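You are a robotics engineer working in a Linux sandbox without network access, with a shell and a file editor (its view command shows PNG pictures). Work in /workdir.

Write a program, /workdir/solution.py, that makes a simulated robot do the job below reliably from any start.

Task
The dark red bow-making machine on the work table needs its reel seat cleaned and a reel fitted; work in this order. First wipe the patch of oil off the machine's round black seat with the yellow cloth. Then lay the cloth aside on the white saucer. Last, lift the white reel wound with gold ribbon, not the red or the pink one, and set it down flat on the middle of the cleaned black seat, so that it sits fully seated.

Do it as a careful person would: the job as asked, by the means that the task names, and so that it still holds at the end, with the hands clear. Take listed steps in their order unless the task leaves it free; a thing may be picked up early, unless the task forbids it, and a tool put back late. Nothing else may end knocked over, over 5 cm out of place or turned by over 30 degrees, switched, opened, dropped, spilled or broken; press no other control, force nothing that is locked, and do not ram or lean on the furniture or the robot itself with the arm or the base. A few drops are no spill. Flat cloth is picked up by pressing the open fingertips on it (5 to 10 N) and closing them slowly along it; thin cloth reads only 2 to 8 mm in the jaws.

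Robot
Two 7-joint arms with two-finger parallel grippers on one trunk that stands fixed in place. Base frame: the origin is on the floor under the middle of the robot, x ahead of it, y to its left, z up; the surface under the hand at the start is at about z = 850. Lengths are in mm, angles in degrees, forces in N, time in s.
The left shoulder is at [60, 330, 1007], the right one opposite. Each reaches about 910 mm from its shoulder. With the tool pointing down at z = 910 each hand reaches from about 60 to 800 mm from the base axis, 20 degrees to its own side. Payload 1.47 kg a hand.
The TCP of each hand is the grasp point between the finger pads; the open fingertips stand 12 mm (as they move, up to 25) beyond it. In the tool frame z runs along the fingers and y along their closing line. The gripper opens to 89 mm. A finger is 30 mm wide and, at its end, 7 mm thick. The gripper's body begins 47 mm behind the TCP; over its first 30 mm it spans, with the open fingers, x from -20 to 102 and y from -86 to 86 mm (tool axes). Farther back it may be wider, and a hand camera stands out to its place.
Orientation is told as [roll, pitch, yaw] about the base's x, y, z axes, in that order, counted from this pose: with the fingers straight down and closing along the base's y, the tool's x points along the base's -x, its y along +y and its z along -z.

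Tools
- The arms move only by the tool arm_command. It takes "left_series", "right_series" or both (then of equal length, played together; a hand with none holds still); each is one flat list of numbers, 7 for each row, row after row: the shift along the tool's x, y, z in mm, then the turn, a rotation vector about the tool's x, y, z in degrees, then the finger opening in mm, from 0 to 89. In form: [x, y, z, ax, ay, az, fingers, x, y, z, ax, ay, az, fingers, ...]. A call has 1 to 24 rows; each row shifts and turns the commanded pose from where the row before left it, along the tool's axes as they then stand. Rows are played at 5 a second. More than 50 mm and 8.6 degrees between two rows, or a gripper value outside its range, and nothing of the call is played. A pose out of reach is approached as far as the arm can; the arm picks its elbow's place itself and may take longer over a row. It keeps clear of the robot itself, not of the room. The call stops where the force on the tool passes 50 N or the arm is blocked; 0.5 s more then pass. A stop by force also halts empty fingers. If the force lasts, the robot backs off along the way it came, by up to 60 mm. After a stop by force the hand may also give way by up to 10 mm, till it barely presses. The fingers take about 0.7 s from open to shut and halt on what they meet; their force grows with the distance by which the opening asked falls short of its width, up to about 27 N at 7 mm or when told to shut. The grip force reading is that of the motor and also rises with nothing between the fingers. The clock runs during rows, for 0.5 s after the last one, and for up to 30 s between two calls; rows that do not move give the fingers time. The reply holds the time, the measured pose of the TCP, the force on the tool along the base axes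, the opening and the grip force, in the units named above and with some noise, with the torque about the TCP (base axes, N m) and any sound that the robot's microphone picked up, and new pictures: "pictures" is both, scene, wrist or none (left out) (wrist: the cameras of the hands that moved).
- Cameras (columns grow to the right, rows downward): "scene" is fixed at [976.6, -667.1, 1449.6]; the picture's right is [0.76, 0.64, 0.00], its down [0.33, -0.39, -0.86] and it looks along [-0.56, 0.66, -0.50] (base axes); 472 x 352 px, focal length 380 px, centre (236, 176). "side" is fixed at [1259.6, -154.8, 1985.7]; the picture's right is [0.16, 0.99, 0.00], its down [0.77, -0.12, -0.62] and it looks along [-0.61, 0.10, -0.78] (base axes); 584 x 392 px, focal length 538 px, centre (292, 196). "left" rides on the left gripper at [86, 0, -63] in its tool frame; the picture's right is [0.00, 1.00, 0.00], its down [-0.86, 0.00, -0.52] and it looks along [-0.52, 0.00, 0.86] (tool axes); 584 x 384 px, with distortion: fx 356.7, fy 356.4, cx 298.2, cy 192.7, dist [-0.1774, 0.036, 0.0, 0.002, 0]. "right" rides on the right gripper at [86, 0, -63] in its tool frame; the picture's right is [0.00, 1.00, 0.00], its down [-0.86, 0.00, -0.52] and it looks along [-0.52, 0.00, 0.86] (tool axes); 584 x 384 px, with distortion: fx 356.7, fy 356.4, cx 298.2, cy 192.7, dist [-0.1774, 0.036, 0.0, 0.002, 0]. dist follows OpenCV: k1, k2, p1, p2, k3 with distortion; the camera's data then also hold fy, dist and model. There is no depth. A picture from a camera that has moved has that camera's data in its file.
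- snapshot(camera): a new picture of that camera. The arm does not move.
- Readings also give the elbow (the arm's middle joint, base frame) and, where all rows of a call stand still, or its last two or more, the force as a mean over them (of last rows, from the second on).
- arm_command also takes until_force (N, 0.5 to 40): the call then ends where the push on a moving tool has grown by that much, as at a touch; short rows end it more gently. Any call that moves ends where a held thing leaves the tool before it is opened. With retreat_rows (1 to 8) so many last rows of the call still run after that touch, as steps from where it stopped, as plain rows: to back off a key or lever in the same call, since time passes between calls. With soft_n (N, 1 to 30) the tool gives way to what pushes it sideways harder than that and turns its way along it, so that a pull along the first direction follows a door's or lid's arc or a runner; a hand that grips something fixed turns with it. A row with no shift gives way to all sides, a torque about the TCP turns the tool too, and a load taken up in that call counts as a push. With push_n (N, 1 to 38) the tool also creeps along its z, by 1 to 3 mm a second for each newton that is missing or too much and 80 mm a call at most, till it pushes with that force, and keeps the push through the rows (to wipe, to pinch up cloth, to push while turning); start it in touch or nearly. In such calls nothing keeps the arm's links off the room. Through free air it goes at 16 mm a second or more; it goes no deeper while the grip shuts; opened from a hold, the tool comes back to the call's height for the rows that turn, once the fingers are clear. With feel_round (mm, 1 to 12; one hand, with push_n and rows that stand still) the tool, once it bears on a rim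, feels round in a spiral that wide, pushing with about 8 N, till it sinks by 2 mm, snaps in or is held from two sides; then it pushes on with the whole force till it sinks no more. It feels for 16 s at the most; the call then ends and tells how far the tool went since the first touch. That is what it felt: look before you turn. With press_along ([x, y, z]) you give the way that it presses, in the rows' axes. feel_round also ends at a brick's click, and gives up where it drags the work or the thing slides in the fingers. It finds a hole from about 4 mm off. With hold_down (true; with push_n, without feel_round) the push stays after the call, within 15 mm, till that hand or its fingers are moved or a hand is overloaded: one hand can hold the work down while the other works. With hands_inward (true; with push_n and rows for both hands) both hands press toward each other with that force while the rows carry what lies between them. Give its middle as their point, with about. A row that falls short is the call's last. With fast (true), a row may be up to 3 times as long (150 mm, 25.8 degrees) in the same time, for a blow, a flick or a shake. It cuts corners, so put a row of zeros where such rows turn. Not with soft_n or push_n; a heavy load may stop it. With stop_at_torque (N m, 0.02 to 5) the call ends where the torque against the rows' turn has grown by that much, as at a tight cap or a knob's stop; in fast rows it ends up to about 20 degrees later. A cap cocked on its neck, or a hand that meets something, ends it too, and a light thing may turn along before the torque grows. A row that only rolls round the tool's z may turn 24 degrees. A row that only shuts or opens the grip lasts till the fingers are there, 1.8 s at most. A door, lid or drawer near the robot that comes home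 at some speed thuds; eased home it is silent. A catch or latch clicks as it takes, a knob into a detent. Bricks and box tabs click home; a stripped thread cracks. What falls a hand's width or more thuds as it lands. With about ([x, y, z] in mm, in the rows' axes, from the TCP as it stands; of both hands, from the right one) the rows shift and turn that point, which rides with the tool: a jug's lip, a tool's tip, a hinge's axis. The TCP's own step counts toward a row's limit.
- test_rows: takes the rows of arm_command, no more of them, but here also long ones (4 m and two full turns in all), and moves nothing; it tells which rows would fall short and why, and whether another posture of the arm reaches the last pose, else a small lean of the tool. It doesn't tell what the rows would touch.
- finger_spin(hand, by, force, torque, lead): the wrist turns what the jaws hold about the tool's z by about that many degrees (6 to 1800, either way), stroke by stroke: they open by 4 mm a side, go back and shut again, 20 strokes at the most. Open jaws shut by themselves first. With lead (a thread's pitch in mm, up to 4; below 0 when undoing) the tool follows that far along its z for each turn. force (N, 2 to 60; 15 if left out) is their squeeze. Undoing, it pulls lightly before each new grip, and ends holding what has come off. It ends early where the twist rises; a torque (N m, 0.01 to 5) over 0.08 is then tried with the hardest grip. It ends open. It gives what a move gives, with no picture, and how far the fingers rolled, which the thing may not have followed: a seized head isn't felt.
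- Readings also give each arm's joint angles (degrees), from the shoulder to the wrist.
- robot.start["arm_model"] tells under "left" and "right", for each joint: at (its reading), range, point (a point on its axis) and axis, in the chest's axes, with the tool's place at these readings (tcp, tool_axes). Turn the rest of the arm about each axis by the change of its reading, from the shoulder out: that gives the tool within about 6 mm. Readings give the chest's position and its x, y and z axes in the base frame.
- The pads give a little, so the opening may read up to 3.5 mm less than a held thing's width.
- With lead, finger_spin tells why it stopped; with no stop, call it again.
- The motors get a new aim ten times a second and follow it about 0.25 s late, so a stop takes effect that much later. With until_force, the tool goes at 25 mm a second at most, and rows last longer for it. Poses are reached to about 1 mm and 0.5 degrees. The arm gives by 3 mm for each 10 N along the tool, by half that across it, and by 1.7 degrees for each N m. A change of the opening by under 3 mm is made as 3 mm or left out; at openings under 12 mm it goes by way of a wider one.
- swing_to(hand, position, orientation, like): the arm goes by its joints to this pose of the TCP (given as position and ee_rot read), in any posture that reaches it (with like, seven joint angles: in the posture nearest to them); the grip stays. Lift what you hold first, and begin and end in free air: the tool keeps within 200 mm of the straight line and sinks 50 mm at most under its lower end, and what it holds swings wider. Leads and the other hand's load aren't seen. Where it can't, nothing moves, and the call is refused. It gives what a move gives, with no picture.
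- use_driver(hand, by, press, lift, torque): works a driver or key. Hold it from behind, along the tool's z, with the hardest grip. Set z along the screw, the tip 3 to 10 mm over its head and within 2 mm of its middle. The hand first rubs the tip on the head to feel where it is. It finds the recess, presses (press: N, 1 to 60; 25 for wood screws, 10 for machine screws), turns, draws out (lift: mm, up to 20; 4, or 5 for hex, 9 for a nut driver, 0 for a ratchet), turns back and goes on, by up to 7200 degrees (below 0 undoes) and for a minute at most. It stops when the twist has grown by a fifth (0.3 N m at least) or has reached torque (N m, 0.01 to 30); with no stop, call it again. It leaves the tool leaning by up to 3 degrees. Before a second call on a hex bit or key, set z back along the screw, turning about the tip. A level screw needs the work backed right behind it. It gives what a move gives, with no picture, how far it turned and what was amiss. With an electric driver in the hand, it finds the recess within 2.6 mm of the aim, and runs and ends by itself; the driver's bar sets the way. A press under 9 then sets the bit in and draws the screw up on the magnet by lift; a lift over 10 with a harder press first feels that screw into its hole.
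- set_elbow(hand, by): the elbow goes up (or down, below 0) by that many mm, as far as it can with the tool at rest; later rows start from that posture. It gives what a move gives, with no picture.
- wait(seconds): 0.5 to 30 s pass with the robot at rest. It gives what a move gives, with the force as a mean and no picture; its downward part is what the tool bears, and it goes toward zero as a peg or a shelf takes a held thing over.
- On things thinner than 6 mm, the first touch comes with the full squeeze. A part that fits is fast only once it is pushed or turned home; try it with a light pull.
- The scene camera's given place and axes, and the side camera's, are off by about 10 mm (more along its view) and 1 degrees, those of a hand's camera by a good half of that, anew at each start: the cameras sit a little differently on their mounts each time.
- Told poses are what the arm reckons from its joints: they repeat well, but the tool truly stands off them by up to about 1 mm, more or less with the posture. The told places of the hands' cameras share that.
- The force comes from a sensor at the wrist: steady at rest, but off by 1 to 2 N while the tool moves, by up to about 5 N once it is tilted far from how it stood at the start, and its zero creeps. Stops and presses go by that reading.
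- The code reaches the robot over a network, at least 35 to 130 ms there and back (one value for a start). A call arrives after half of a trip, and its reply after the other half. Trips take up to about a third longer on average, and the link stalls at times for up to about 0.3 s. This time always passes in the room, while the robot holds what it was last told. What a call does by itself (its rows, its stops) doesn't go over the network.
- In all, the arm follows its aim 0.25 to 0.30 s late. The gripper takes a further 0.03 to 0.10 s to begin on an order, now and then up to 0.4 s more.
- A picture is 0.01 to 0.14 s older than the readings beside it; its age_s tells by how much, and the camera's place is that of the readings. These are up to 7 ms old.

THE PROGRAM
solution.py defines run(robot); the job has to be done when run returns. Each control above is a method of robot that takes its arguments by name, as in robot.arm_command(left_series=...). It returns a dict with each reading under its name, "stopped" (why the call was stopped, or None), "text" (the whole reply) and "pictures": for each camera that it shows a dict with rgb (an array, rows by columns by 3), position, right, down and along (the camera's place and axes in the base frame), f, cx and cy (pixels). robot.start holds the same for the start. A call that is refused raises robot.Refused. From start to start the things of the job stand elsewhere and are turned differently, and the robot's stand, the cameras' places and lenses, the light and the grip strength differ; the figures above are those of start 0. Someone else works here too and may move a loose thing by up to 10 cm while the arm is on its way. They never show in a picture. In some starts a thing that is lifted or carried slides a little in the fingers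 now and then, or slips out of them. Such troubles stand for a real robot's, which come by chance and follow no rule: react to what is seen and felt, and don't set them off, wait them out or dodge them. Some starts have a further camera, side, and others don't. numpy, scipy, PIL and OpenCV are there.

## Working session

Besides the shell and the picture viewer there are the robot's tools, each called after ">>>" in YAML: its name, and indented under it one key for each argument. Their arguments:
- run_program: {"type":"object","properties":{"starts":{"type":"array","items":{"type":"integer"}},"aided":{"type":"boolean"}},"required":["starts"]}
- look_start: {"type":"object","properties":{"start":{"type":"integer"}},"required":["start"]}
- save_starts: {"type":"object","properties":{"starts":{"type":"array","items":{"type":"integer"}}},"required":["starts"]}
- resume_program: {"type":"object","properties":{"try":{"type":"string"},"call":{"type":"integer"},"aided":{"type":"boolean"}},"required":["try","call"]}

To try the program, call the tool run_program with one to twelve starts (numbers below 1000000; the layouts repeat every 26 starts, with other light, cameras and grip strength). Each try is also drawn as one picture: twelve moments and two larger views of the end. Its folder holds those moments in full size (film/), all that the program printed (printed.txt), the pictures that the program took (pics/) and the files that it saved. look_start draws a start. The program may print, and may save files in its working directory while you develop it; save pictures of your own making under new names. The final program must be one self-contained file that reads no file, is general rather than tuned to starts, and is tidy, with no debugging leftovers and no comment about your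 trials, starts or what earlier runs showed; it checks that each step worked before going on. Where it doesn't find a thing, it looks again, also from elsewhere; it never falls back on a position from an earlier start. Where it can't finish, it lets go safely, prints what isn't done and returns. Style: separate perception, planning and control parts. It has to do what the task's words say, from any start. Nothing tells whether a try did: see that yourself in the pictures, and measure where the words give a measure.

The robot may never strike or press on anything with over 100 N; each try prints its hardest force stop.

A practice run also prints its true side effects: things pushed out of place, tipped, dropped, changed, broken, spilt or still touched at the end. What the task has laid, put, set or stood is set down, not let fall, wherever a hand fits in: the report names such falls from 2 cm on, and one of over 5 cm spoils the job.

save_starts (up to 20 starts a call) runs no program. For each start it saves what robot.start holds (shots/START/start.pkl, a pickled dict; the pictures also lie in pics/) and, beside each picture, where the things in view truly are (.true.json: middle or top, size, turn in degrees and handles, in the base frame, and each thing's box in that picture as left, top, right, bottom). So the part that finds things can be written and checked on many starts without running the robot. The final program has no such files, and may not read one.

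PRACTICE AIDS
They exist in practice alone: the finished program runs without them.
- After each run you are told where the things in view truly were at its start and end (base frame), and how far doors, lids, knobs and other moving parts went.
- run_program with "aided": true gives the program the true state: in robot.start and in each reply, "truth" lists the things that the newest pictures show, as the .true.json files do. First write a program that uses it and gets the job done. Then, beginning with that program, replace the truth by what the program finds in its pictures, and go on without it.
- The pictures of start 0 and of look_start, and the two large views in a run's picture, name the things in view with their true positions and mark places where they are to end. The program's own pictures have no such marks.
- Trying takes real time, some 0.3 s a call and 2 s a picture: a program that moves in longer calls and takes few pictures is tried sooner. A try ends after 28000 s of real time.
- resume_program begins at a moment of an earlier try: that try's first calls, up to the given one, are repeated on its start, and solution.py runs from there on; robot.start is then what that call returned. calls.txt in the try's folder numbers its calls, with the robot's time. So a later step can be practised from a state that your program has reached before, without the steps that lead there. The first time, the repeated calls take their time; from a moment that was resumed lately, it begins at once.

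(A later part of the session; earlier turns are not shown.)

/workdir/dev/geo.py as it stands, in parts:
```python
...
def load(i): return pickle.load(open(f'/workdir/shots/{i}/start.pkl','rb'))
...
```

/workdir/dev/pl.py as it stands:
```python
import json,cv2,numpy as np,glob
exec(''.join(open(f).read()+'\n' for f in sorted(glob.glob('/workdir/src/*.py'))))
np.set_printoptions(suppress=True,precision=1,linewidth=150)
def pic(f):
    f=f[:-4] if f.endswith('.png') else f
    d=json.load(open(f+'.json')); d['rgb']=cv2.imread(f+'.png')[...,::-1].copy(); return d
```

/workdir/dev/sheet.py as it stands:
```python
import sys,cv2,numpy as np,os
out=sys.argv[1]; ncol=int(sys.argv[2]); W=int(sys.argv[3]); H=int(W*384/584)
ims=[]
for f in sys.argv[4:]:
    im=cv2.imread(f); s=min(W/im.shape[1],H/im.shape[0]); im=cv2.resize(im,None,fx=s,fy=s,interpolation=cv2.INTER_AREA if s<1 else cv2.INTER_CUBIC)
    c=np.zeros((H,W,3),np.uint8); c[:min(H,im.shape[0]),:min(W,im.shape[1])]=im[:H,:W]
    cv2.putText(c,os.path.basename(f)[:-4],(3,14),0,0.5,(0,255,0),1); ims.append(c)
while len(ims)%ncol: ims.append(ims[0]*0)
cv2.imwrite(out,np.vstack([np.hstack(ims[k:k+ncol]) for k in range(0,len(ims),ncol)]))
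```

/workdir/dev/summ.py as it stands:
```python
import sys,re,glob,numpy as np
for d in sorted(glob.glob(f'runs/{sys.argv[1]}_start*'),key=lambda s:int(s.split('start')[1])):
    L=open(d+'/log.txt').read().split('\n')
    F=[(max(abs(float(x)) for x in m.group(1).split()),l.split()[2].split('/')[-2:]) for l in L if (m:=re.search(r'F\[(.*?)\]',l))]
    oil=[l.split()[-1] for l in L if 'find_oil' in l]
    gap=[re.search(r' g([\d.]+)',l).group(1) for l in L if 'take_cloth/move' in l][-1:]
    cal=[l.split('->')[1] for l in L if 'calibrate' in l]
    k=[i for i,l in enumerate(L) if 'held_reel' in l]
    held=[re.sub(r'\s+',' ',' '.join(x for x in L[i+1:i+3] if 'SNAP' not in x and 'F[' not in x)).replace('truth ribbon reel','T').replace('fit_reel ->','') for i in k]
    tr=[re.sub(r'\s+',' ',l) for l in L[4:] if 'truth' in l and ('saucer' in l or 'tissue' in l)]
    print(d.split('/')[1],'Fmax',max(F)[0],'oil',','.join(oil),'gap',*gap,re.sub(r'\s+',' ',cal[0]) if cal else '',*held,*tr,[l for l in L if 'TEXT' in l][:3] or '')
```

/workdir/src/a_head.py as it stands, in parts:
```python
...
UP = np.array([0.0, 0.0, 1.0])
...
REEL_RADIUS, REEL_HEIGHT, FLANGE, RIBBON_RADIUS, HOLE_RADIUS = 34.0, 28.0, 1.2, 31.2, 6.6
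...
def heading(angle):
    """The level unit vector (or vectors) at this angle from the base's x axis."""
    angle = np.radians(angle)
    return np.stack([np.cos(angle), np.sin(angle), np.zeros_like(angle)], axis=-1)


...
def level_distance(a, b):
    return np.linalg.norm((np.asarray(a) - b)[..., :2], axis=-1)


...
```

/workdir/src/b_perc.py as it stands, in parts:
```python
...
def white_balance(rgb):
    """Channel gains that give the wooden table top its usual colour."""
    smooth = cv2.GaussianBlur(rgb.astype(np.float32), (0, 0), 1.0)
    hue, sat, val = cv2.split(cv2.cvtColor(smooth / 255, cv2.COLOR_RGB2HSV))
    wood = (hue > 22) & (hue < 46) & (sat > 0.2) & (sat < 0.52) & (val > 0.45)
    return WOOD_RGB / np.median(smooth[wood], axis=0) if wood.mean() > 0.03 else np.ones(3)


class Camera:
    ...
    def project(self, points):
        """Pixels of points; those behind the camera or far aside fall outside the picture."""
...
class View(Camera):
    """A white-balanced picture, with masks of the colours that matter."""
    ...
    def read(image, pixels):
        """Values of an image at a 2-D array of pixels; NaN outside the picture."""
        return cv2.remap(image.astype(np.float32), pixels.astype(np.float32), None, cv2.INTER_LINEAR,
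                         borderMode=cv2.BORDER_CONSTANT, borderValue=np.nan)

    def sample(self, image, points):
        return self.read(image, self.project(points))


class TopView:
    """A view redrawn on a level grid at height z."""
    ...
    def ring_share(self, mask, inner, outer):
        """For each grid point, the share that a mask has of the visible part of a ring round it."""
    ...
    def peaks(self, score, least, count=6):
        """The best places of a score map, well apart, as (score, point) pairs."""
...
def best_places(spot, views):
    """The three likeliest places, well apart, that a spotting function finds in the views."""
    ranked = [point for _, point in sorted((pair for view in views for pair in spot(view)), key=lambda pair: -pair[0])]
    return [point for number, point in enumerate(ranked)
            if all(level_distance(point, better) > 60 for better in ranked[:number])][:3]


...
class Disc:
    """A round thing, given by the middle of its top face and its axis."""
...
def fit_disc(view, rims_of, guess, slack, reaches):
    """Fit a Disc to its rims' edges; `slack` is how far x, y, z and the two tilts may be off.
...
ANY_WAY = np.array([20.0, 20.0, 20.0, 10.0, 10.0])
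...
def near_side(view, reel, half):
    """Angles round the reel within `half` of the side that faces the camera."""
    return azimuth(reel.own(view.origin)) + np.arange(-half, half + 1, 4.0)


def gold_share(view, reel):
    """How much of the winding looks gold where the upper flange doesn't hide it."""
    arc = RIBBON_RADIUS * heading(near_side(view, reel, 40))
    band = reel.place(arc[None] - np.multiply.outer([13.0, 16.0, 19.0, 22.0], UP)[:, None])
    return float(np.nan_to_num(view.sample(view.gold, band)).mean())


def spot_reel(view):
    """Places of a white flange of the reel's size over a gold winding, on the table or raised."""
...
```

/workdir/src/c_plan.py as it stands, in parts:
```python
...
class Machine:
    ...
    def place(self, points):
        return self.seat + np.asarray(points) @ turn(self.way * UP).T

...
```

>>> run_program:
  starts: [209,213,217,220,225,231]

```text
start 209: the program ran to its end; ended at 216 s after 115 calls; force stops 0; side effects: none; picture: runs/013_start209/film.png
truly, at the start (base frame, mm): polishing cloth middle [443.0, -312.0, 851.0], its own corners [[347.0, -227.0, 852.0], [357.0, -403.0, 851.0], [534.0, -395.0, 851.0], [524.0, -218.0, 851.0]], 100% lying open; saucer middle [583.0, 48.0, 860.0], turned -155.0 degrees; ribbon reel middle [780.0, 255.0, 886.0], turned -90.0 degrees; bow maker reel seat top [460.0, 205.0, 870.0], turned 90.0 degrees; bow maker crank middle [440.0, 422.0, 989.0], turned to -0.0 degrees (shut 0.0, open 360.0); tissue paper middle [480.0, -80.0, 850.0], its own corners [[380.0, 20.0, 850.0], [380.0, -180.0, 851.0], [580.0, -180.0, 850.0], [580.0, 20.0, 850.0]], 100% lying open; foam pad middle [620.0, -290.0, 858.0]; packing island bows drawer middle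 [448.0, 250.0, 723.0], slid to 0.0 (shut 0.0, open 320.0)
truly, at the end (base frame, mm): polishing cloth middle [588.0, 45.0, 870.0], its own corners [[543.0, 88.0, 869.0], [549.0, -24.0, 871.0], [666.0, 41.0, 876.0], [602.0, 121.0, 872.0]], 39% lying open; saucer middle [583.0, 48.0, 860.0], turned -155.0 degrees; ribbon reel middle [460.0, 204.0, 884.0], turned 14.0 degrees; bow maker reel seat top [460.0, 205.0, 870.0], turned 90.0 degrees; bow maker crank middle [440.0, 422.0, 989.0], turned to -0.0 degrees (shut 0.0, open 360.0); display ring middle [375.0, -480.0, 855.0], turned -90.0 degrees; display bangle middle [450.0, -485.0, 858.0], turned -90.0 degrees; wedding sweet middle [375.0, -560.0, 861.0], turned -90.0 degrees; wedding sweet middle [420.0, -560.0, 861.0], turned -90.0 degrees; trinket tray middle [420.0, -570.0, 862.0], turned -90.0 degrees; wedding sweet middle [465.0, -560.0, 861.0], turned -90.0 degrees; wedding sweet middle [375.0, -630.0, 861.0], turned -90.0 degrees; wedding sweet middle [420.0, -630.0, 861.0], turned -90.0 degrees; wedding sweet middle [465.0, -630.0, 861.0], turned -90.0 degrees; gift box lid middle [600.0, -570.0, 888.0], turned 90.0 degrees; watch cushion middle [620.0, -460.0, 863.0]
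truly, parts that move: bow maker crank turns from 0 (shut) to 360 (open) degrees: -0 at the start, -0 to -0 on the way, -0 at the end; packing island bows drawer slides from 0 (shut) to 320 (open) mm: 0 at the start, 0 to 0 on the way, 0 at the end; ribbon winder reel table turns from 0 (shut) to 360 (open) degrees: -0 at the start, -0.1 to 0.3 on the way, 0.3 at the end; packing island cords drawer slides from 0 (shut) to 320 (open) mm: 0 at the start, 0 to 0 on the way, 0 at the end; ribbon winder crank turns from 0 (shut) to 360 (open) degrees: 0 at the start, 0 to 0 on the way, -0 at the end
While seating the gold reel: the reel slipped out of the fingers.
The job is done.

start 213: the program ran to its end; ended at 188 s after 90 calls; force stops 0; side effects: none; picture: runs/013_start213/film.png
truly, at the start (base frame, mm): polishing cloth middle [543.0, -412.0, 851.0], its own corners [[447.0, -327.0, 852.0], [456.0, -504.0, 851.0], [634.0, -495.0, 851.0], [624.0, -318.0, 851.0]], 100% lying open; saucer middle [685.0, -100.0, 860.0], turned -42.0 degrees; ribbon reel middle [880.0, 155.0, 886.0], turned -90.0 degrees; bow maker reel seat top [560.0, 105.0, 870.0], turned 90.0 degrees; bow maker crank middle [540.0, 322.0, 989.0], turned to -0.0 degrees (shut 0.0, open 360.0); tissue paper middle [580.0, -180.0, 850.0], its own corners [[480.0, -80.0, 850.0], [480.0, -280.0, 851.0], [680.0, -280.0, 850.0], [680.0, -80.0, 850.0]], 100% lying open; packing island bows drawer middle [548.0, 150.0, 723.0], slid to 0.0 (shut 0.0, open 320.0)
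truly, at the end (base frame, mm): polishing cloth middle [681.0, -101.0, 870.0], its own corners [[631.0, -53.0, 871.0], [633.0, -147.0, 872.0], [694.0, -184.0, 878.0], [703.0, -40.0, 884.0]], 40% lying open; saucer middle [685.0, -100.0, 860.0], turned -42.0 degrees; ribbon reel middle [560.0, 105.0, 884.0], turned -10.0 degrees; bow maker reel seat top [560.0, 105.0, 870.0], turned 90.0 degrees; bow maker crank middle [540.0, 322.0, 989.0], turned to -0.0 degrees (shut 0.0, open 360.0); display bangle middle [550.0, -585.0, 858.0], turned -90.0 degrees; wedding sweet middle [475.0, -660.0, 861.0], turned -90.0 degrees; wedding sweet middle [520.0, -660.0, 861.0], turned -90.0 degrees; trinket tray middle [520.0, -670.0, 862.0], turned -90.0 degrees; wedding sweet middle [565.0, -660.0, 861.0], turned -90.0 degrees; wedding sweet middle [475.0, -730.0, 861.0], turned -90.0 degrees; wedding sweet middle [520.0, -730.0, 861.0], turned -90.0 degrees; tissue paper middle [580.0, -180.0, 850.0], its own corners [[480.0, -80.0, 850.0], [480.0, -280.0, 851.0], [680.0, -280.0, 850.0], [680.0, -80.0, 850.0]], 100% lying open
truly, parts that move: bow maker crank turns from 0 (shut) to 360 (open) degrees: -0 at the start, -0 to -0 on the way, -0 at the end; packing island bows drawer slides from 0 (shut) to 320 (open) mm: 0 at the start, 0 to 0 on the way, 0 at the end; ribbon winder reel table turns from 0 (shut) to 360 (open) degrees: -0 at the start, -0 to 0.5 on the way, 0.5 at the end; ribbon winder crank turns from 0 (shut) to 360 (open) degrees: 0 at the start, 0 to 0 on the way, 0 at the end; packing island cords drawer slides from 0 (shut) to 320 (open) mm: 0 at the start, 0 to 0 on the way, 0 at the end
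The job is done.

start 217: the program ran to its end; ended at 176 s after 90 calls; force stops 0; side effects: none; picture: runs/013_start217/film.png
truly, at the start (base frame, mm): polishing cloth middle [443.0, -312.0, 851.0], its own corners [[347.0, -227.0, 852.0], [356.0, -403.0, 851.0], [534.0, -395.0, 851.0], [524.0, -218.0, 851.0]], 100% lying open; saucer middle [546.0, 32.0, 860.0], turned 69.0 degrees; ribbon reel middle [780.0, 255.0, 886.0], turned -90.0 degrees; bow maker reel seat top [460.0, 205.0, 870.0], turned 90.0 degrees; tissue paper middle [480.0, -80.0, 850.0], its own corners [[380.0, 20.0, 850.0], [380.0, -180.0, 851.0], [580.0, -180.0, 850.0], [580.0, 20.0, 850.0]], 100% lying open; bow maker crank middle [440.0, 422.0, 989.0], turned to -0.0 degrees (shut 0.0, open 360.0); foam pad middle [620.0, -290.0, 858.0]; packing island bows drawer middle [448.0, 250.0, 723.0], slid to 0.0 (shut 0.0, open 320.0); foam pad middle [620.0, -370.0, 858.0]
truly, at the end (base frame, mm): polishing cloth middle [541.0, 34.0, 870.0], its own corners [[534.0, 90.0, 866.0], [513.0, 1.0, 864.0], [558.0, -46.0, 880.0], [590.0, 85.0, 869.0]], 38% lying open; saucer middle [546.0, 32.0, 860.0], turned 69.0 degrees; ribbon reel middle [460.0, 205.0, 884.0], turned -12.0 degrees; bow maker reel seat top [460.0, 205.0, 870.0], turned 90.0 degrees; bow maker crank middle [440.0, 422.0, 989.0], turned to -0.0 degrees (shut 0.0, open 360.0); display ring middle [375.0, -480.0, 855.0], turned -90.0 degrees; display bangle middle [450.0, -485.0, 858.0], turned -90.0 degrees; wedding sweet middle [375.0, -560.0, 861.0], turned -90.0 degrees; wedding sweet middle [420.0, -560.0, 861.0], turned -90.0 degrees; trinket tray middle [420.0, -570.0, 862.0], turned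 -90.0 degrees; wedding sweet middle [465.0, -560.0, 861.0], turned -90.0 degrees; wedding sweet middle [375.0, -630.0, 861.0], turned -90.0 degrees; wedding sweet middle [420.0, -630.0, 861.0], turned -90.0 degrees; wedding sweet middle [465.0, -630.0, 861.0], turned -90.0 degrees; gift box lid middle [600.0, -570.0, 888.0], turned 90.0 degrees; watch cushion middle [620.0, -460.0, 863.0]
truly, parts that move: bow maker crank turns from 0 (shut) to 360 (open) degrees: -0 at the start, -0 to -0 on the way, -0 at the end; packing island bows drawer slides from 0 (shut) to 320 (open) mm: 0 at the start, 0 to 0 on the way, 0 at the end; ribbon winder reel table turns from 0 (shut) to 360 (open) degrees: -0 at the start, -0.2 to 0.1 on the way, 0.1 at the end; packing island cords drawer slides from 0 (shut) to 320 (open) mm: 0 at the start, 0 to 0 on the way, 0 at the end; ribbon winder crank turns from 0 (shut) to 360 (open) degrees: 0 at the start, 0 to 0 on the way, -0 at the end
The job is done.

start 220: the program ran to its end; ended at 186 s after 90 calls; force stops 0; side effects: none; picture: runs/013_start220/film.png
truly, at the start (base frame, mm): polishing cloth middle [443.0, -362.0, 851.0], its own corners [[347.0, -277.0, 852.0], [356.0, -453.0, 851.0], [534.0, -445.0, 851.0], [524.0, -268.0, 851.0]], 100% lying open; saucer middle [647.0, 102.0, 860.0], turned -92.0 degrees; ribbon reel middle [780.0, 205.0, 886.0], turned -90.0 degrees; bow maker reel seat top [460.0, 155.0, 870.0], turned 90.0 degrees; bow maker crank middle [440.0, 372.0, 989.0], turned to -0.0 degrees (shut 0.0, open 360.0); tissue paper middle [480.0, -130.0, 850.0], its own corners [[380.0, -30.0, 850.0], [380.0, -230.0, 851.0], [580.0, -230.0, 850.0], [580.0, -30.0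, 851.0]], 100% lying open
truly, at the end (base frame, mm): polishing cloth middle [640.0, 105.0, 869.0], its own corners [[607.0, 153.0, 868.0], [609.0, 40.0, 872.0], [653.0, 26.0, 871.0], [701.0, 174.0, 870.0]], 41% lying open; saucer middle [647.0, 102.0, 860.0], turned -92.0 degrees; ribbon reel middle [461.0, 153.0, 884.0], turned -11.0 degrees; bow maker reel seat top [460.0, 155.0, 870.0], turned 90.0 degrees; bow maker crank middle [440.0, 372.0, 989.0], turned to -0.0 degrees (shut 0.0, open 360.0); display ring middle [375.0, -530.0, 855.0], turned -90.0 degrees; display bangle middle [450.0, -535.0, 858.0], turned -90.0 degrees; wedding sweet middle [375.0, -610.0, 861.0], turned -90.0 degrees; wedding sweet middle [420.0, -610.0, 861.0], turned -90.0 degrees; wedding sweet middle [465.0, -610.0, 861.0], turned -90.0 degrees; trinket tray middle [420.0, -620.0, 862.0], turned -90.0 degrees; wedding sweet middle [375.0, -680.0, 861.0], turned -90.0 degrees; wedding sweet middle [420.0, -680.0, 861.0], turned -90.0 degrees; foam pad middle [620.0, -420.0, 858.0]; watch cushion middle [620.0, -510.0, 863.0]; wedding sweet middle [465.0, -680.0, 861.0], turned -90.0 degrees
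truly, parts that move: bow maker crank turns from 0 (shut) to 360 (open) degrees: -0 at the start, -0 to -0 on the way, -0 at the end; packing island bows drawer slides from 0 (shut) to 320 (open) mm: 0 at the start, 0 to 0 on the way, 0 at the end; ribbon winder reel table turns from 0 (shut) to 360 (open) degrees: -0 at the start, -0 to -0 on the way, 0 at the end; packing island cords drawer slides from 0 (shut) to 320 (open) mm: 0 at the start, 0 to 0 on the way, 0 at the end; ribbon winder crank turns from 0 (shut) to 360 (open) degrees: 0 at the start, 0 to 0 on the way, -0 at the end
The job is done.

start 225: the program ran to its end; ended at 190 s after 90 calls; force stops 0; side effects: none; picture: runs/013_start225/film.png
truly, at the start (base frame, mm): polishing cloth middle [443.0, -412.0, 851.0], its own corners [[347.0, -327.0, 852.0], [356.0, -503.0, 851.0], [534.0, -495.0, 851.0], [524.0, -318.0, 851.0]], 100% lying open; saucer middle [513.0, -66.0, 860.0], turned 180.0 degrees; ribbon reel middle [771.0, 157.0, 886.0], turned 86.0 degrees; bow maker reel seat top [460.0, 105.0, 870.0], turned 90.0 degrees; bow maker crank middle [440.0, 322.0, 989.0], turned to -0.0 degrees (shut 0.0, open 360.0); tissue paper middle [480.0, -180.0, 850.0], its own corners [[380.0, -80.0, 850.0], [380.0, -280.0, 851.0], [580.0, -280.0, 850.0], [580.0, -80.0, 851.0]], 100% lying open; packing island bows drawer middle [448.0, 150.0, 723.0], slid to 0.0 (shut 0.0, open 320.0); foam pad middle [620.0, -390.0, 858.0]
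truly, at the end (base frame, mm): polishing cloth middle [525.0, -69.0, 870.0], its own corners [[515.0, -8.0, 865.0], [470.0, -105.0, 871.0], [513.0, -140.0, 876.0], [586.0, -62.0, 875.0]], 36% lying open; saucer middle [513.0, -66.0, 860.0], turned 180.0 degrees; ribbon reel middle [461.0, 105.0, 884.0], turned 169.0 degrees; bow maker reel seat top [460.0, 105.0, 870.0], turned 90.0 degrees; bow maker crank middle [440.0, 322.0, 989.0], turned to -0.0 degrees (shut 0.0, open 360.0); display ring middle [375.0, -580.0, 855.0], turned -90.0 degrees; display bangle middle [450.0, -585.0, 858.0], turned -90.0 degrees; wedding sweet middle [375.0, -660.0, 861.0], turned -90.0 degrees; wedding sweet middle [420.0, -660.0, 861.0], turned -90.0 degrees; wedding sweet middle [465.0, -660.0, 861.0], turned -90.0 degrees; trinket tray middle [420.0, -670.0, 862.0], turned -90.0 degrees; foam pad middle [620.0, -470.0, 858.0]; foam pad middle [620.0, -390.0, 858.0]; watch cushion middle [620.0, -560.0, 863.0]; wedding sweet middle [375.0, -730.0, 861.0], turned -90.0 degrees; tissue paper middle [480.0, -180.0, 850.0], its own corners [[380.0, -80.0, 850.0], [380.0, -280.0, 851.0], [580.0, -280.0, 850.0], [580.0, -80.0, 851.0]], 100% lying open
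truly, parts that move: bow maker crank turns from 0 (shut) to 360 (open) degrees: -0 at the start, -0 to -0 on the way, -0 at the end; packing island bows drawer slides from 0 (shut) to 320 (open) mm: 0 at the start, 0 to 0 on the way, 0 at the end; ribbon winder reel table turns from 0 (shut) to 360 (open) degrees: -0 at the start, -0 to 0.1 on the way, 0.1 at the end; packing island cords drawer slides from 0 (shut) to 320 (open) mm: 0 at the start, 0 to 0 on the way, 0 at the end; ribbon winder crank turns from 0 (shut) to 360 (open) degrees: 0 at the start, 0 to 0 on the way, -0 at the end
The job is done.

start 231: the program ran to its end; ended at 176 s after 89 calls; force stops 0; side effects: none; picture: runs/013_start231/film.png
truly, at the start (base frame, mm): polishing cloth middle [443.0, -312.0, 851.0], its own corners [[347.0, -227.0, 852.0], [357.0, -403.0, 851.0], [534.0, -395.0, 851.0], [524.0, -218.0, 851.0]], 100% lying open; saucer middle [599.0, -16.0, 860.0], turned 111.0 degrees; ribbon reel middle [780.0, 255.0, 886.0], turned -90.0 degrees; bow maker reel seat top [460.0, 205.0, 870.0], turned 90.0 degrees; bow maker crank middle [440.0, 422.0, 989.0], turned to -0.0 degrees (shut 0.0, open 360.0); tissue paper middle [480.0, -80.0, 850.0], its own corners [[380.0, 20.0, 850.0], [380.0, -180.0, 851.0], [580.0, -180.0, 850.0], [580.0, 20.0, 850.0]], 100% lying open; foam pad middle [620.0, -290.0, 858.0]
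truly, at the end (base frame, mm): polishing cloth middle [592.0, -22.0, 869.0], its own corners [[526.0, 15.0, 871.0], [605.0, -100.0, 873.0], [650.0, -71.0, 872.0], [640.0, 37.0, 870.0]], 39% lying open; saucer middle [599.0, -16.0, 860.0], turned 111.0 degrees; ribbon reel middle [460.0, 205.0, 884.0], turned -15.0 degrees; bow maker reel seat top [460.0, 205.0, 870.0], turned 90.0 degrees; bow maker crank middle [440.0, 422.0, 989.0], turned to -0.0 degrees (shut 0.0, open 360.0); display ring middle [375.0, -480.0, 855.0], turned -90.0 degrees; display bangle middle [450.0, -485.0, 858.0], turned -90.0 degrees; wedding sweet middle [375.0, -560.0, 861.0], turned -90.0 degrees; wedding sweet middle [420.0, -560.0, 861.0], turned -90.0 degrees; trinket tray middle [420.0, -570.0, 862.0], turned -90.0 degrees; wedding sweet middle [465.0, -560.0, 861.0], turned -90.0 degrees; wedding sweet middle [375.0, -630.0, 861.0], turned -90.0 degrees; wedding sweet middle [420.0, -630.0, 861.0], turned -90.0 degrees; wedding sweet middle [465.0, -630.0, 861.0], turned -90.0 degrees; gift box lid middle [600.0, -570.0, 888.0], turned 90.0 degrees; watch cushion middle [620.0, -460.0, 863.0]
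truly, parts that move: bow maker crank turns from 0 (shut) to 360 (open) degrees: -0 at the start, -0 to -0 on the way, -0 at the end; packing island bows drawer slides from 0 (shut) to 320 (open) mm: 0 at the start, 0 to 0 on the way, 0 at the end; ribbon winder reel table turns from 0 (shut) to 360 (open) degrees: -0 at the start, -0.1 to 0.1 on the way, 0.1 at the end; packing island cords drawer slides from 0 (shut) to 320 (open) mm: 0 at the start, 0 to 0 on the way, 0 at the end; ribbon winder crank turns from 0 (shut) to 360 (open) degrees: 0 at the start, 0 to 0 on the way, 0 at the end
The job is done.
```

```bash
cd /workdir && python dev/summ.py 013 | cut -c1-200; grep -n -A60 "take_reel/fingers" runs/013_start209/log.txt | cut -c1-170 | head -90
```

```text
013_start209 Fmax 8.0 oil 904,912,0,0 gap 2.9  [ 3.3 -0.3 -3.6 0.1 0.3 0.1] [459.9 204.7 869.6] 
013_start213 Fmax 8.0 oil 863,909,0,0 gap 2.4  [-0.9 1.7 -7.6 0.2 -0.2 -0. ] [559.2 103.8 868.9] 
013_start217 Fmax 9.0 oil 645,822,0,0 gap 2.4  [-5.9 10.6 2.4 -0.3 0.4 -0. ] [460.6 204.5 868.8] 
013_start220 Fmax 8.0 oil 798,881,0,0 gap 8.0  [ 1.8 -0. -16.9 0.1 0. 0.1] [460.8 155.4 869.3] 
013_start225 Fmax 8.0 oil 906,956,0,0 gap 2.5  [ -2.5 2.2 -11.8 0.1 -0.1 0. ] [459.7 104.7 869.2] 
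013_start231 Fmax 8.0 oil 904,913,0,0 gap 2.5  [-2.6 -1. -3.6 0.4 0.2 -0.1] [459.7 204.9 869.1] 
159:83 159s seat_reel/take_reel/fingers L [777 253 900] [-0 -15 16] F[1 0 1] g67.7 q7 -166 
160-84 seat_reel/take_reel SNAP left
161-      fit_disc -> 0.88
162-      fit_disc -> 0.98
163-      fit_reel -> [781.5 254.3 900.4] tilt 0.5
164-85 161s seat_reel/set_reel/feel L [777 254 917] [-0 -15 16] F[0 0 0] g67.7 q7 -166 
165-86 seat_reel/set_reel SNAP left
166-      fit_disc -> 0.91
167-      fit_disc -> 0.99
168-      fit_reel -> [781.6 254.6 917.3] tilt 0.4
169-87 165s seat_reel/set_reel/feel L [708 230 917] [-0 -15 36] F[1 0 1] g55.3 q7 -142 stopped in row 15 (left hand): the held thing left the tool; the commanded 
170-88 166s seat_reel/back_off/move L [691 218 994] [-0 -15 36] F[1 0 1] g55.3 q7 -139 
171-89 169s seat_reel/search/look_at/move L [601 205 1065] [-0 -20 13] F[1 0 1] g55.3 q7 -146 
172-90 seat_reel/search/look_at SNAP left
173-      fit_disc -> 0.92
174-      fit_disc -> 0.98
175-      fit_reel -> None
176-      fit_disc -> 0.91
177-      fit_disc -> 0.98
178-      fit_reel -> None
179-      fit_disc -> 0.92
180-      fit_disc -> 0.98
181-      fit_reel -> None
182-      fit_disc -> 0.91
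183-      fit_disc -> 0.98
184-      fit_reel -> None
185-      fit_disc -> 0.91
186-      fit_disc -> 0.98
187-      fit_reel -> None
188-91 171s seat_reel/search/look_at/move L [600 193 1064] [-0 -20 26] F[1 0 1] g55.3 q7 -131 
189-92 seat_reel/search/look_at SNAP left
190-      fit_disc -> 0.94
191-      fit_disc -> 0.99
192-      fit_reel -> [686.7 234.7 887.5] tilt 19.3
193-      reel_grasp_angles -> [13.3 15. ]
194-93 174s seat_reel/take_reel/release/fingers L [600 193 1064] [-0 -20 26] F[1 0 1] g84.1 q7 -131 
195-94 177s seat_reel/take_reel/move L [622 227 978] [-5 -34 16] F[0 1 2] g84.1 q7 -134 
196-95 seat_reel/take_reel SNAP left
197-      fit_disc -> 0.95
198-      fit_disc -> 1.0
199-      fit_reel -> [687.  234.9 888. ] tilt 18.9
200-96 180s seat_reel/take_reel/feel L [647 230 941] [-5 -33 16] F[0 0 2] g84.1 q7 -146 
201-97 seat_reel/take_reel SNAP left
202-      fit_disc -> 0.96
203-      fit_disc -> 1.0
204-      fit_reel -> [687.1 235.  888.1] tilt 18.6
205-98 182s seat_reel/take_reel/feel L [664 232 916] [-5 -33 16] F[0 0 1] g84.1 q7 -151 
206-99 seat_reel/take_reel SNAP left
207-      fit_disc -> 0.92
208-      fit_disc -> 0.93
209-      fit_reel -> [687.4 235.  888. ] tilt 19.3
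210-100 185s seat_reel/take_reel/feel L [684 235 887] [-5 -34 16] F[0 0 2] g84.1 q7 -153 
211:101 187s seat_reel/take_reel/fingers L [684 234 887] [-5 -34 16] F[-0 0 2] g67.1 q7 -153 
212-102 seat_reel/take_reel SNAP left
213-      fit_disc -> 0.83
214-      fit_disc -> 0.95
215-      fit_reel -> [687.2 235.5 888.1] tilt 19.5
216-103 190s seat_reel/set_reel/feel L [684 235 918] [-5 -34 16] F[0 0 0] g67.1 q7 -152 
217-104 seat_reel/set_reel SNAP left
218-      fit_disc -> 0.84
219-      fit_disc -> 0.93
220-      fit_reel -> [687.  235.4 919.3] tilt 19.5
221-105 195s seat_reel/set_reel/feel L [574 187 918] [-1 -19 72] F[1 0 0] g67.1 q7 -89 
222-106 201s seat_reel/set_reel/feel L [460 202 918] [0 -15 89] F[1 -0 -0] g67.1 q7 -55 
223-107 202s seat_reel/set_reel/feel L [460 202 918] [0 -15 89] F[1 -0 -0] g67.1 q7 -55 
224-108 seat_reel/set_reel SNAP left
225-      fit_disc -> 0.92
226-      fit_disc -> 1.0
227-      fit_reel -> [459.9 205.4 918.4] tilt 0.4
228-109 204s seat_reel/set_reel/touch_down/feel L [460 201 898] [0 -15 90] F[1 -0 0] g67.1 q7 -57 stopped in row 6 (left hand): the force on the tool changed by as much a
229-110 206s seat_reel/set_reel/release/fingers L [460 201 898] [0 -14 90] F[1 -0 1] g88.7 q7 -57 
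230-111 207s seat_reel/back_off/move L [460 180 976] [0 -14 90] F[1 0 0] g88.7 q7 -53 
231-112 seat_reel SNAP left
232-      fit_disc -> 0.92
233-      fit_disc -> 1.0
234-      fit_reel -> [459.6 203.9 898.2] tilt 0.2
235-113 212s check_cloth/search/look_at/move L [555 51 1064] [0 0 -6] F[-0 0 0] g88.7 q7 -169 
236-114 check_cloth/search/look_at SNAP left
237-      fit_disc -> 0.65
238-      fit_saucer -> [582.7  48.1 870.5]
239-      find_cloth -> [596.8  32.  870.5] 0.38 129
240-      cloth_share_on -> 0.84
241-115 216s finish/withdraw/move L [368 439 1150] [-0 0 45] F[0 0 0] g88.7 q7 -122 
```

View /workdir/runs/013_start209/film.png

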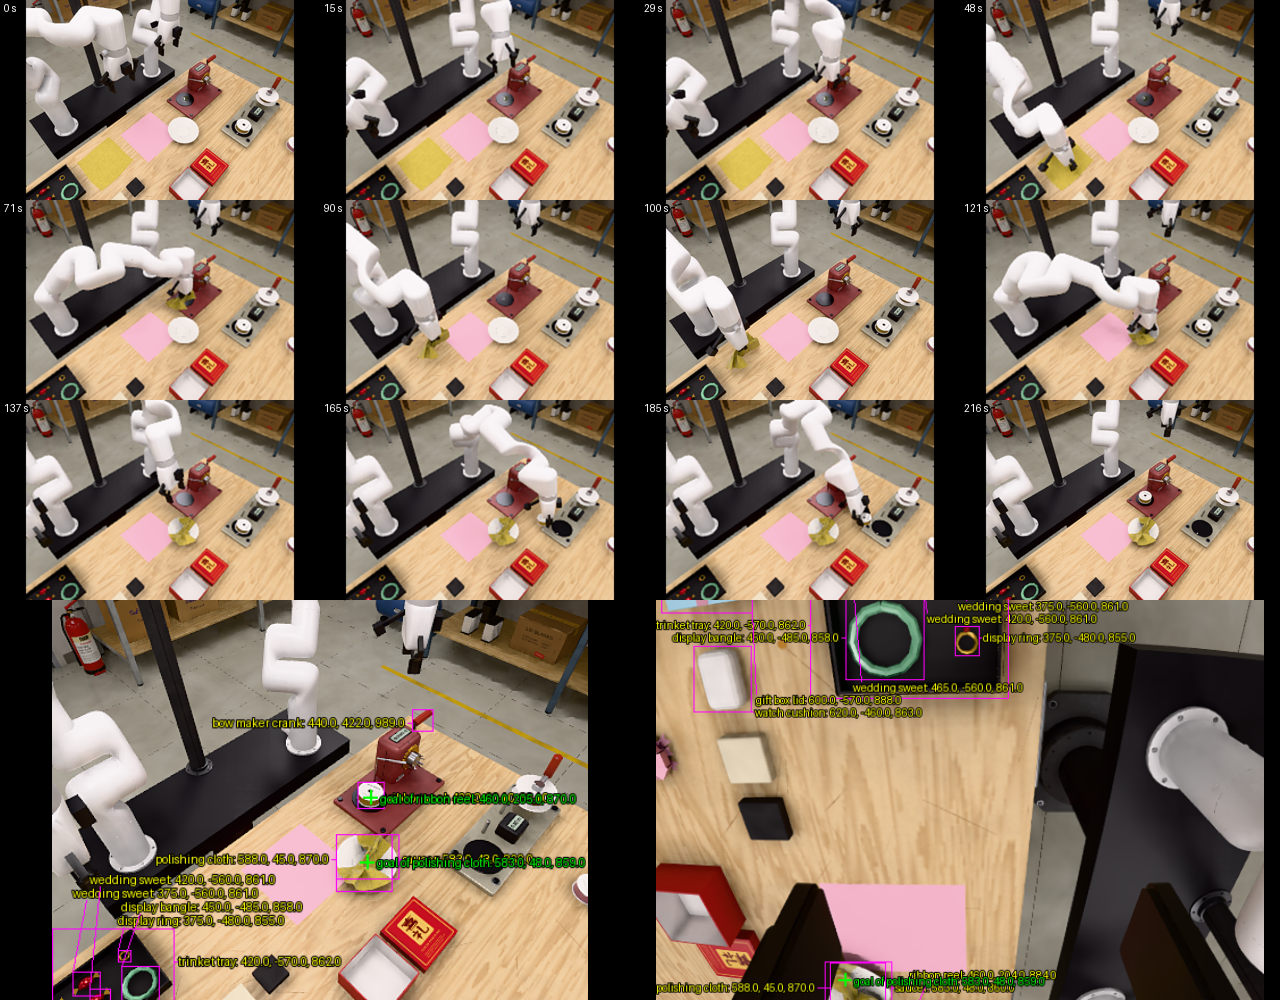

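```bash
cd /workdir && grep -h cloth_share_on runs/013*/log.txt | awk '{printf $3" "}'; echo; ls runs/013_start209/pics/*.png | tail -14 | tr '\n' ' '; f=($(ls runs/013_start209/pics/*_left.png | tail -11)); python dev/sheet.py /tmp/s.png 2 584 ${f[1]} ${f[2]} ${f[3]} ${f[10]}
```

```text
0.9 0.84 0.98 0.95 0.98 0.99 0.9 0.91 0.96 0.97 0.95 0.96 
runs/013_start209/pics/098_left.png runs/013_start209/pics/101_left.png runs/013_start209/pics/104_left.png runs/013_start209/pics/106_left.png runs/013_start209/pics/111_left.png runs/013_start209/pics/113_left.png runs/013_start209/pics/117_left.png runs/013_start209/pics/119_left.png runs/013_start209/pics/121_left.png runs/013_start209/pics/125_left.png runs/013_start209/pics/127_left.png runs/013_start209/pics/132_left.png runs/013_start209/pics/137_left.png runs/013_start209/pics/139_left.png 
```

View /tmp/s.png

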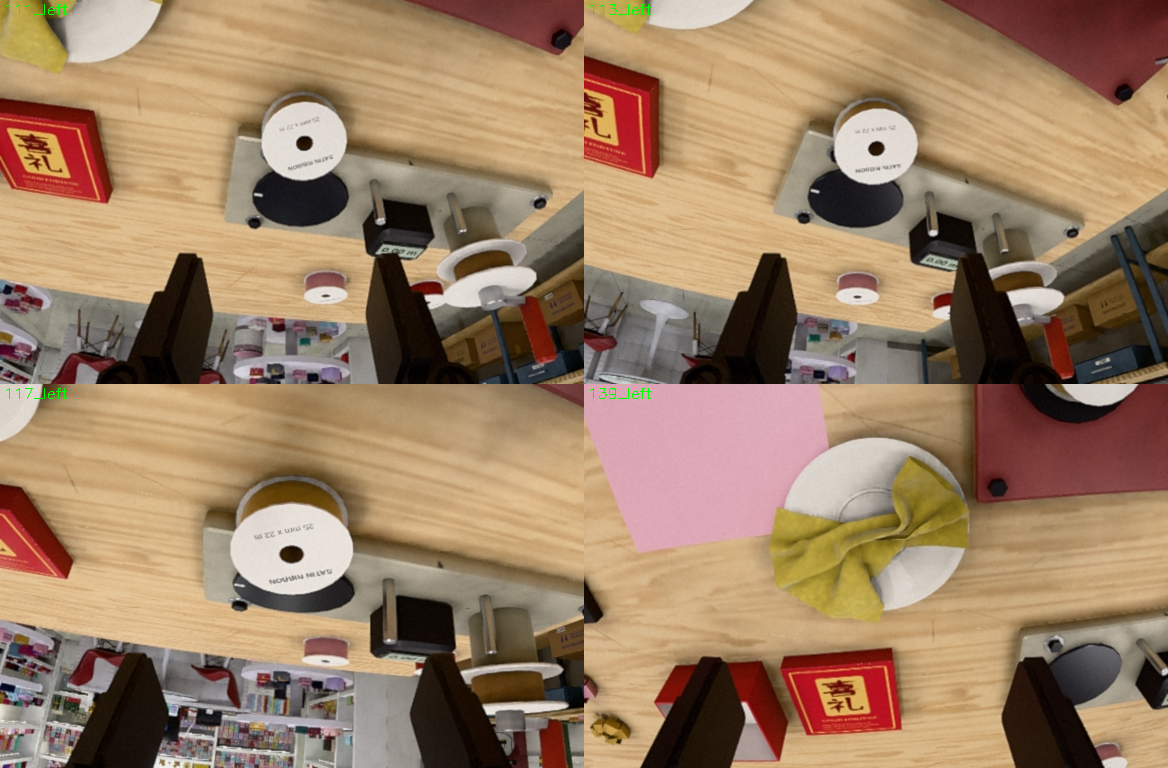

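```bash
cd /workdir && cat > dev/q6.py <<'E'
exec(open('/workdir/dev/pl.py').read())
g=white_balance(pic(sorted(glob.glob('runs/013_start209/pics/*_left.png'))[0])['rgb'])
for n in (111,113,117):
    v=View(pic(f'runs/013_start209/pics/{n}_left.png'),g,np.array([3.3,-0.3,-3.6,0.1,0.3,0.1]))
    print(n,[ (round(s,2),p) for s,p in spot_reel(v)])
    r=Disc(np.array([686.7,234.7,887.5]),UP)
    r,_,_=fit_disc(v,partial(reel_rims,goldness=v.yellowness),r,ANY_WAY,(12.,8.,5.))
    r,_,sh=fit_disc(v,partial(reel_rims,goldness=-v.blue),r,ANY_WAY,(2.5,2.,1.5))
    arc=RIBBON_RADIUS*heading(near_side(v,r,40))
    band=r.place(arc[None]-np.multiply.outer([4.,7,10,13.,16.,19.,22.,25],UP)[:,None])
    print('  ',r.top,r.tilt,sh,np.round(100*np.nan_to_num(v.sample(v.gold,band)).mean(axis=1)))
E
python dev/q6.py
```

```text
111 [(0.24, array([676.6, 231.4, 900. ])), (0.47, array([853.4, 541.9, 900. ])), (0.33, array([874.1, 520.5, 900. ]))]
   [686.3 234.6 887.2] 19.110749475047367 0.9849624060150376 [ 0.  0.  0. 25. 60. 71. 63. 21.]
113 [(0.37, array([693.1, 236.9, 878. ])), (0.67, array([887.9, 600.1, 878. ])), (0.41, array([677.5, 230. , 900. ])), (0.69, array([847.5, 559.2, 900. ]))]
   [686.5 234.8 887.4] 19.279861145118343 0.9924812030075187 [ 0.  0. 12. 66. 80. 81. 75. 25.]
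117 [(0.32, array([684. , 235.1, 878. ])), (0.38, array([662.5, 230. , 900. ]))]
   [686.9 235.  887.8] 18.883823394074902 1.0 [  0.  66. 100. 100. 100. 100. 100.  98.]
```

```bash
cd /workdir && cat > dev/q7.py <<'E'
exec(open('/workdir/dev/pl.py').read())
import pickle,sys
from multiprocessing import Pool
def g2(view,reel):
    arc = RIBBON_RADIUS * heading(near_side(view, reel, 40))
    band = reel.place(arc[None] - np.multiply.outer([13.0, 16.0, 19.0, 22.0], UP)[:, None])
    return float(np.nan_to_num(view.sample(view.gold, band)).mean(axis=1).max())
g1=gold_share
def one(s):
    st=pickle.load(open(f'shots/{s}/start.pkl','rb'))
    th=[t for f in glob.glob(f'shots/{s}/pics/*.true.json') for t in json.load(open(f))['things']]
    r=np.array([t for t in th if t['name']=='ribbon reel' and t['centre'][0]<950][0]['centre'])
    views=[View(p,white_balance(p['rgb'])) for n,p in st['pictures'].items() if n in('scene','side')]
    out=[]
    for g in (g1,g2):
        globals()['gold_share']=g
        b=best_places(spot_reel,views); out.append(''.join('Y' if level_distance(p,r)<60 else 'n' for p in b))
    return s,len(views),out
cv2.setNumThreads(1)
with Pool(4) as p: R=p.map(one,list(range(40))+list(range(100,120)))
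import collections
print(collections.Counter((n,*o) for s,n,o in R))
E
python dev/q7.py
```

```text
Counter({(2, 'Y', 'Y'): 40, (2, 'Yn', 'Yn'): 8, (2, 'Ynn', 'Ynn'): 6, (2, 'Y', 'Yn'): 2, (2, 'n', 'nn'): 1, (2, 'Yn', 'Ynn'): 1, (2, '', ''): 1, (2, 'Yn', 'YYn'): 1})
```

```bash
cd /workdir && cat >> dev/q7.py <<'E'
bad=[s for s,n,o in R if not o[1].startswith('Y')]; print(bad)
ims=[]
for s in bad:
    st=pickle.load(open(f'shots/{s}/start.pkl','rb'))
    for n in ('scene','side','left'):
        ims.append(cv2.resize(st['pictures'][n]['rgb'][...,::-1],(584,392)))
cv2.imwrite('/tmp/s.png',np.vstack([np.hstack(ims[i:i+3]) for i in range(0,len(ims),3)]))
E
python dev/q7.py
```

```text
Counter({(2, 'Y', 'Y'): 40, (2, 'Yn', 'Yn'): 8, (2, 'Ynn', 'Ynn'): 6, (2, 'Y', 'Yn'): 2, (2, 'n', 'nn'): 1, (2, 'Yn', 'Ynn'): 1, (2, '', ''): 1, (2, 'Yn', 'YYn'): 1})
[0, 26]
```

View /tmp/s.png

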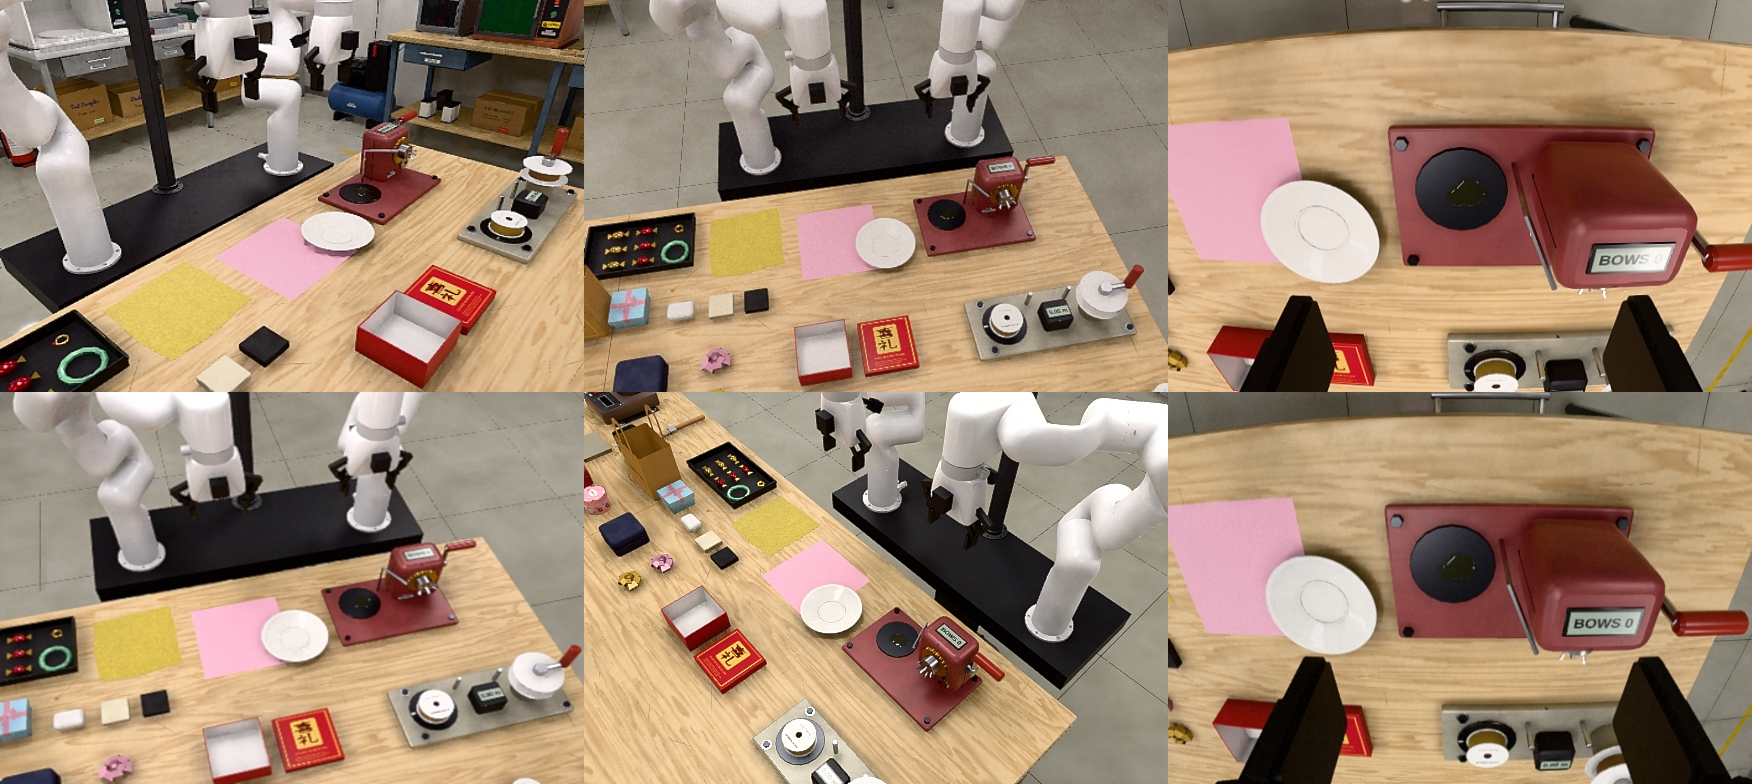

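```bash
cd /workdir && cat > dev/q8.py <<'E'
exec(open('/workdir/dev/pl.py').read())
import pickle
ims=[]
for s in (0,26):
    st=pickle.load(open(f'shots/{s}/start.pkl','rb'))
    r=np.array([780,205,900.])
    for n in ('scene','side'):
        p=st['pictures'][n]; v=View(p,white_balance(p['rgb']))
        print(s,n,white_balance(p['rgb'])*100)
        for z in (878,900):
            top=TopView(v,z,step=2.5)
            score=(top.ring_share(v.white,10,REEL_RADIUS-4)*(1-top.ring_share(v.white,REEL_RADIUS+4,REEL_RADIUS+12)))
            pk=top.peaks(score,0.45,12)
            print('  ',z,len(pk),[(round(a,2),b,round(gold_share(v,Disc(b,UP)),2)) for a,b in pk if level_distance(b,r)<70], 'min',round(pk[-1][0],2))
        u=v.project(r).astype(int); sl=np.s_[max(u[1]-30,0):u[1]+30,u[0]-30:u[0]+30]
        a=p['rgb'][sl][...,::-1]; m=np.dstack([v.white[sl]*255,v.gold[sl]*255,v.gold[sl]*255]).astype(np.uint8)
        ims.append(np.vstack([cv2.resize(x,(300,300),interpolation=cv2.INTER_NEAREST) for x in (a,m)]))
cv2.imwrite('/tmp/s.png',np.hstack(ims))
E
python dev/q8.py
```

```text
0 scene [100.7 100.7 101. ]
   878 12 [] min 0.52
   900 12 [(0.9, array([790.7, 267.5, 900. ]), 1.0)] min 0.53
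0 side [108.6 109.8 110.7]
   878 12 [(0.9, array([778.2, 217.5, 878. ]), 0.15)] min 0.51
   900 12 [(0.91, array([787.7, 210.9, 900. ]), 0.19)] min 0.52
26 scene [101.1 101.  100.6]
   878 12 [(0.86, array([770.8, 204.7, 878. ]), 0.0)] min 0.51
   900 12 [(0.89, array([780. , 197.5, 900. ]), 0.0)] min 0.51
26 side [ 99.4  98.5 100.2]
   878 12 [(0.52, array([750.2, 153.5, 878. ]), 0.0), (0.52, array([823.3, 156.6, 878. ]), 0.0)] min 0.52
   900 12 [(0.53, array([825.1, 166.9, 900. ]), 0.0), (0.52, array([755.2, 164.1, 900. ]), 0.0)] min 0.52
```

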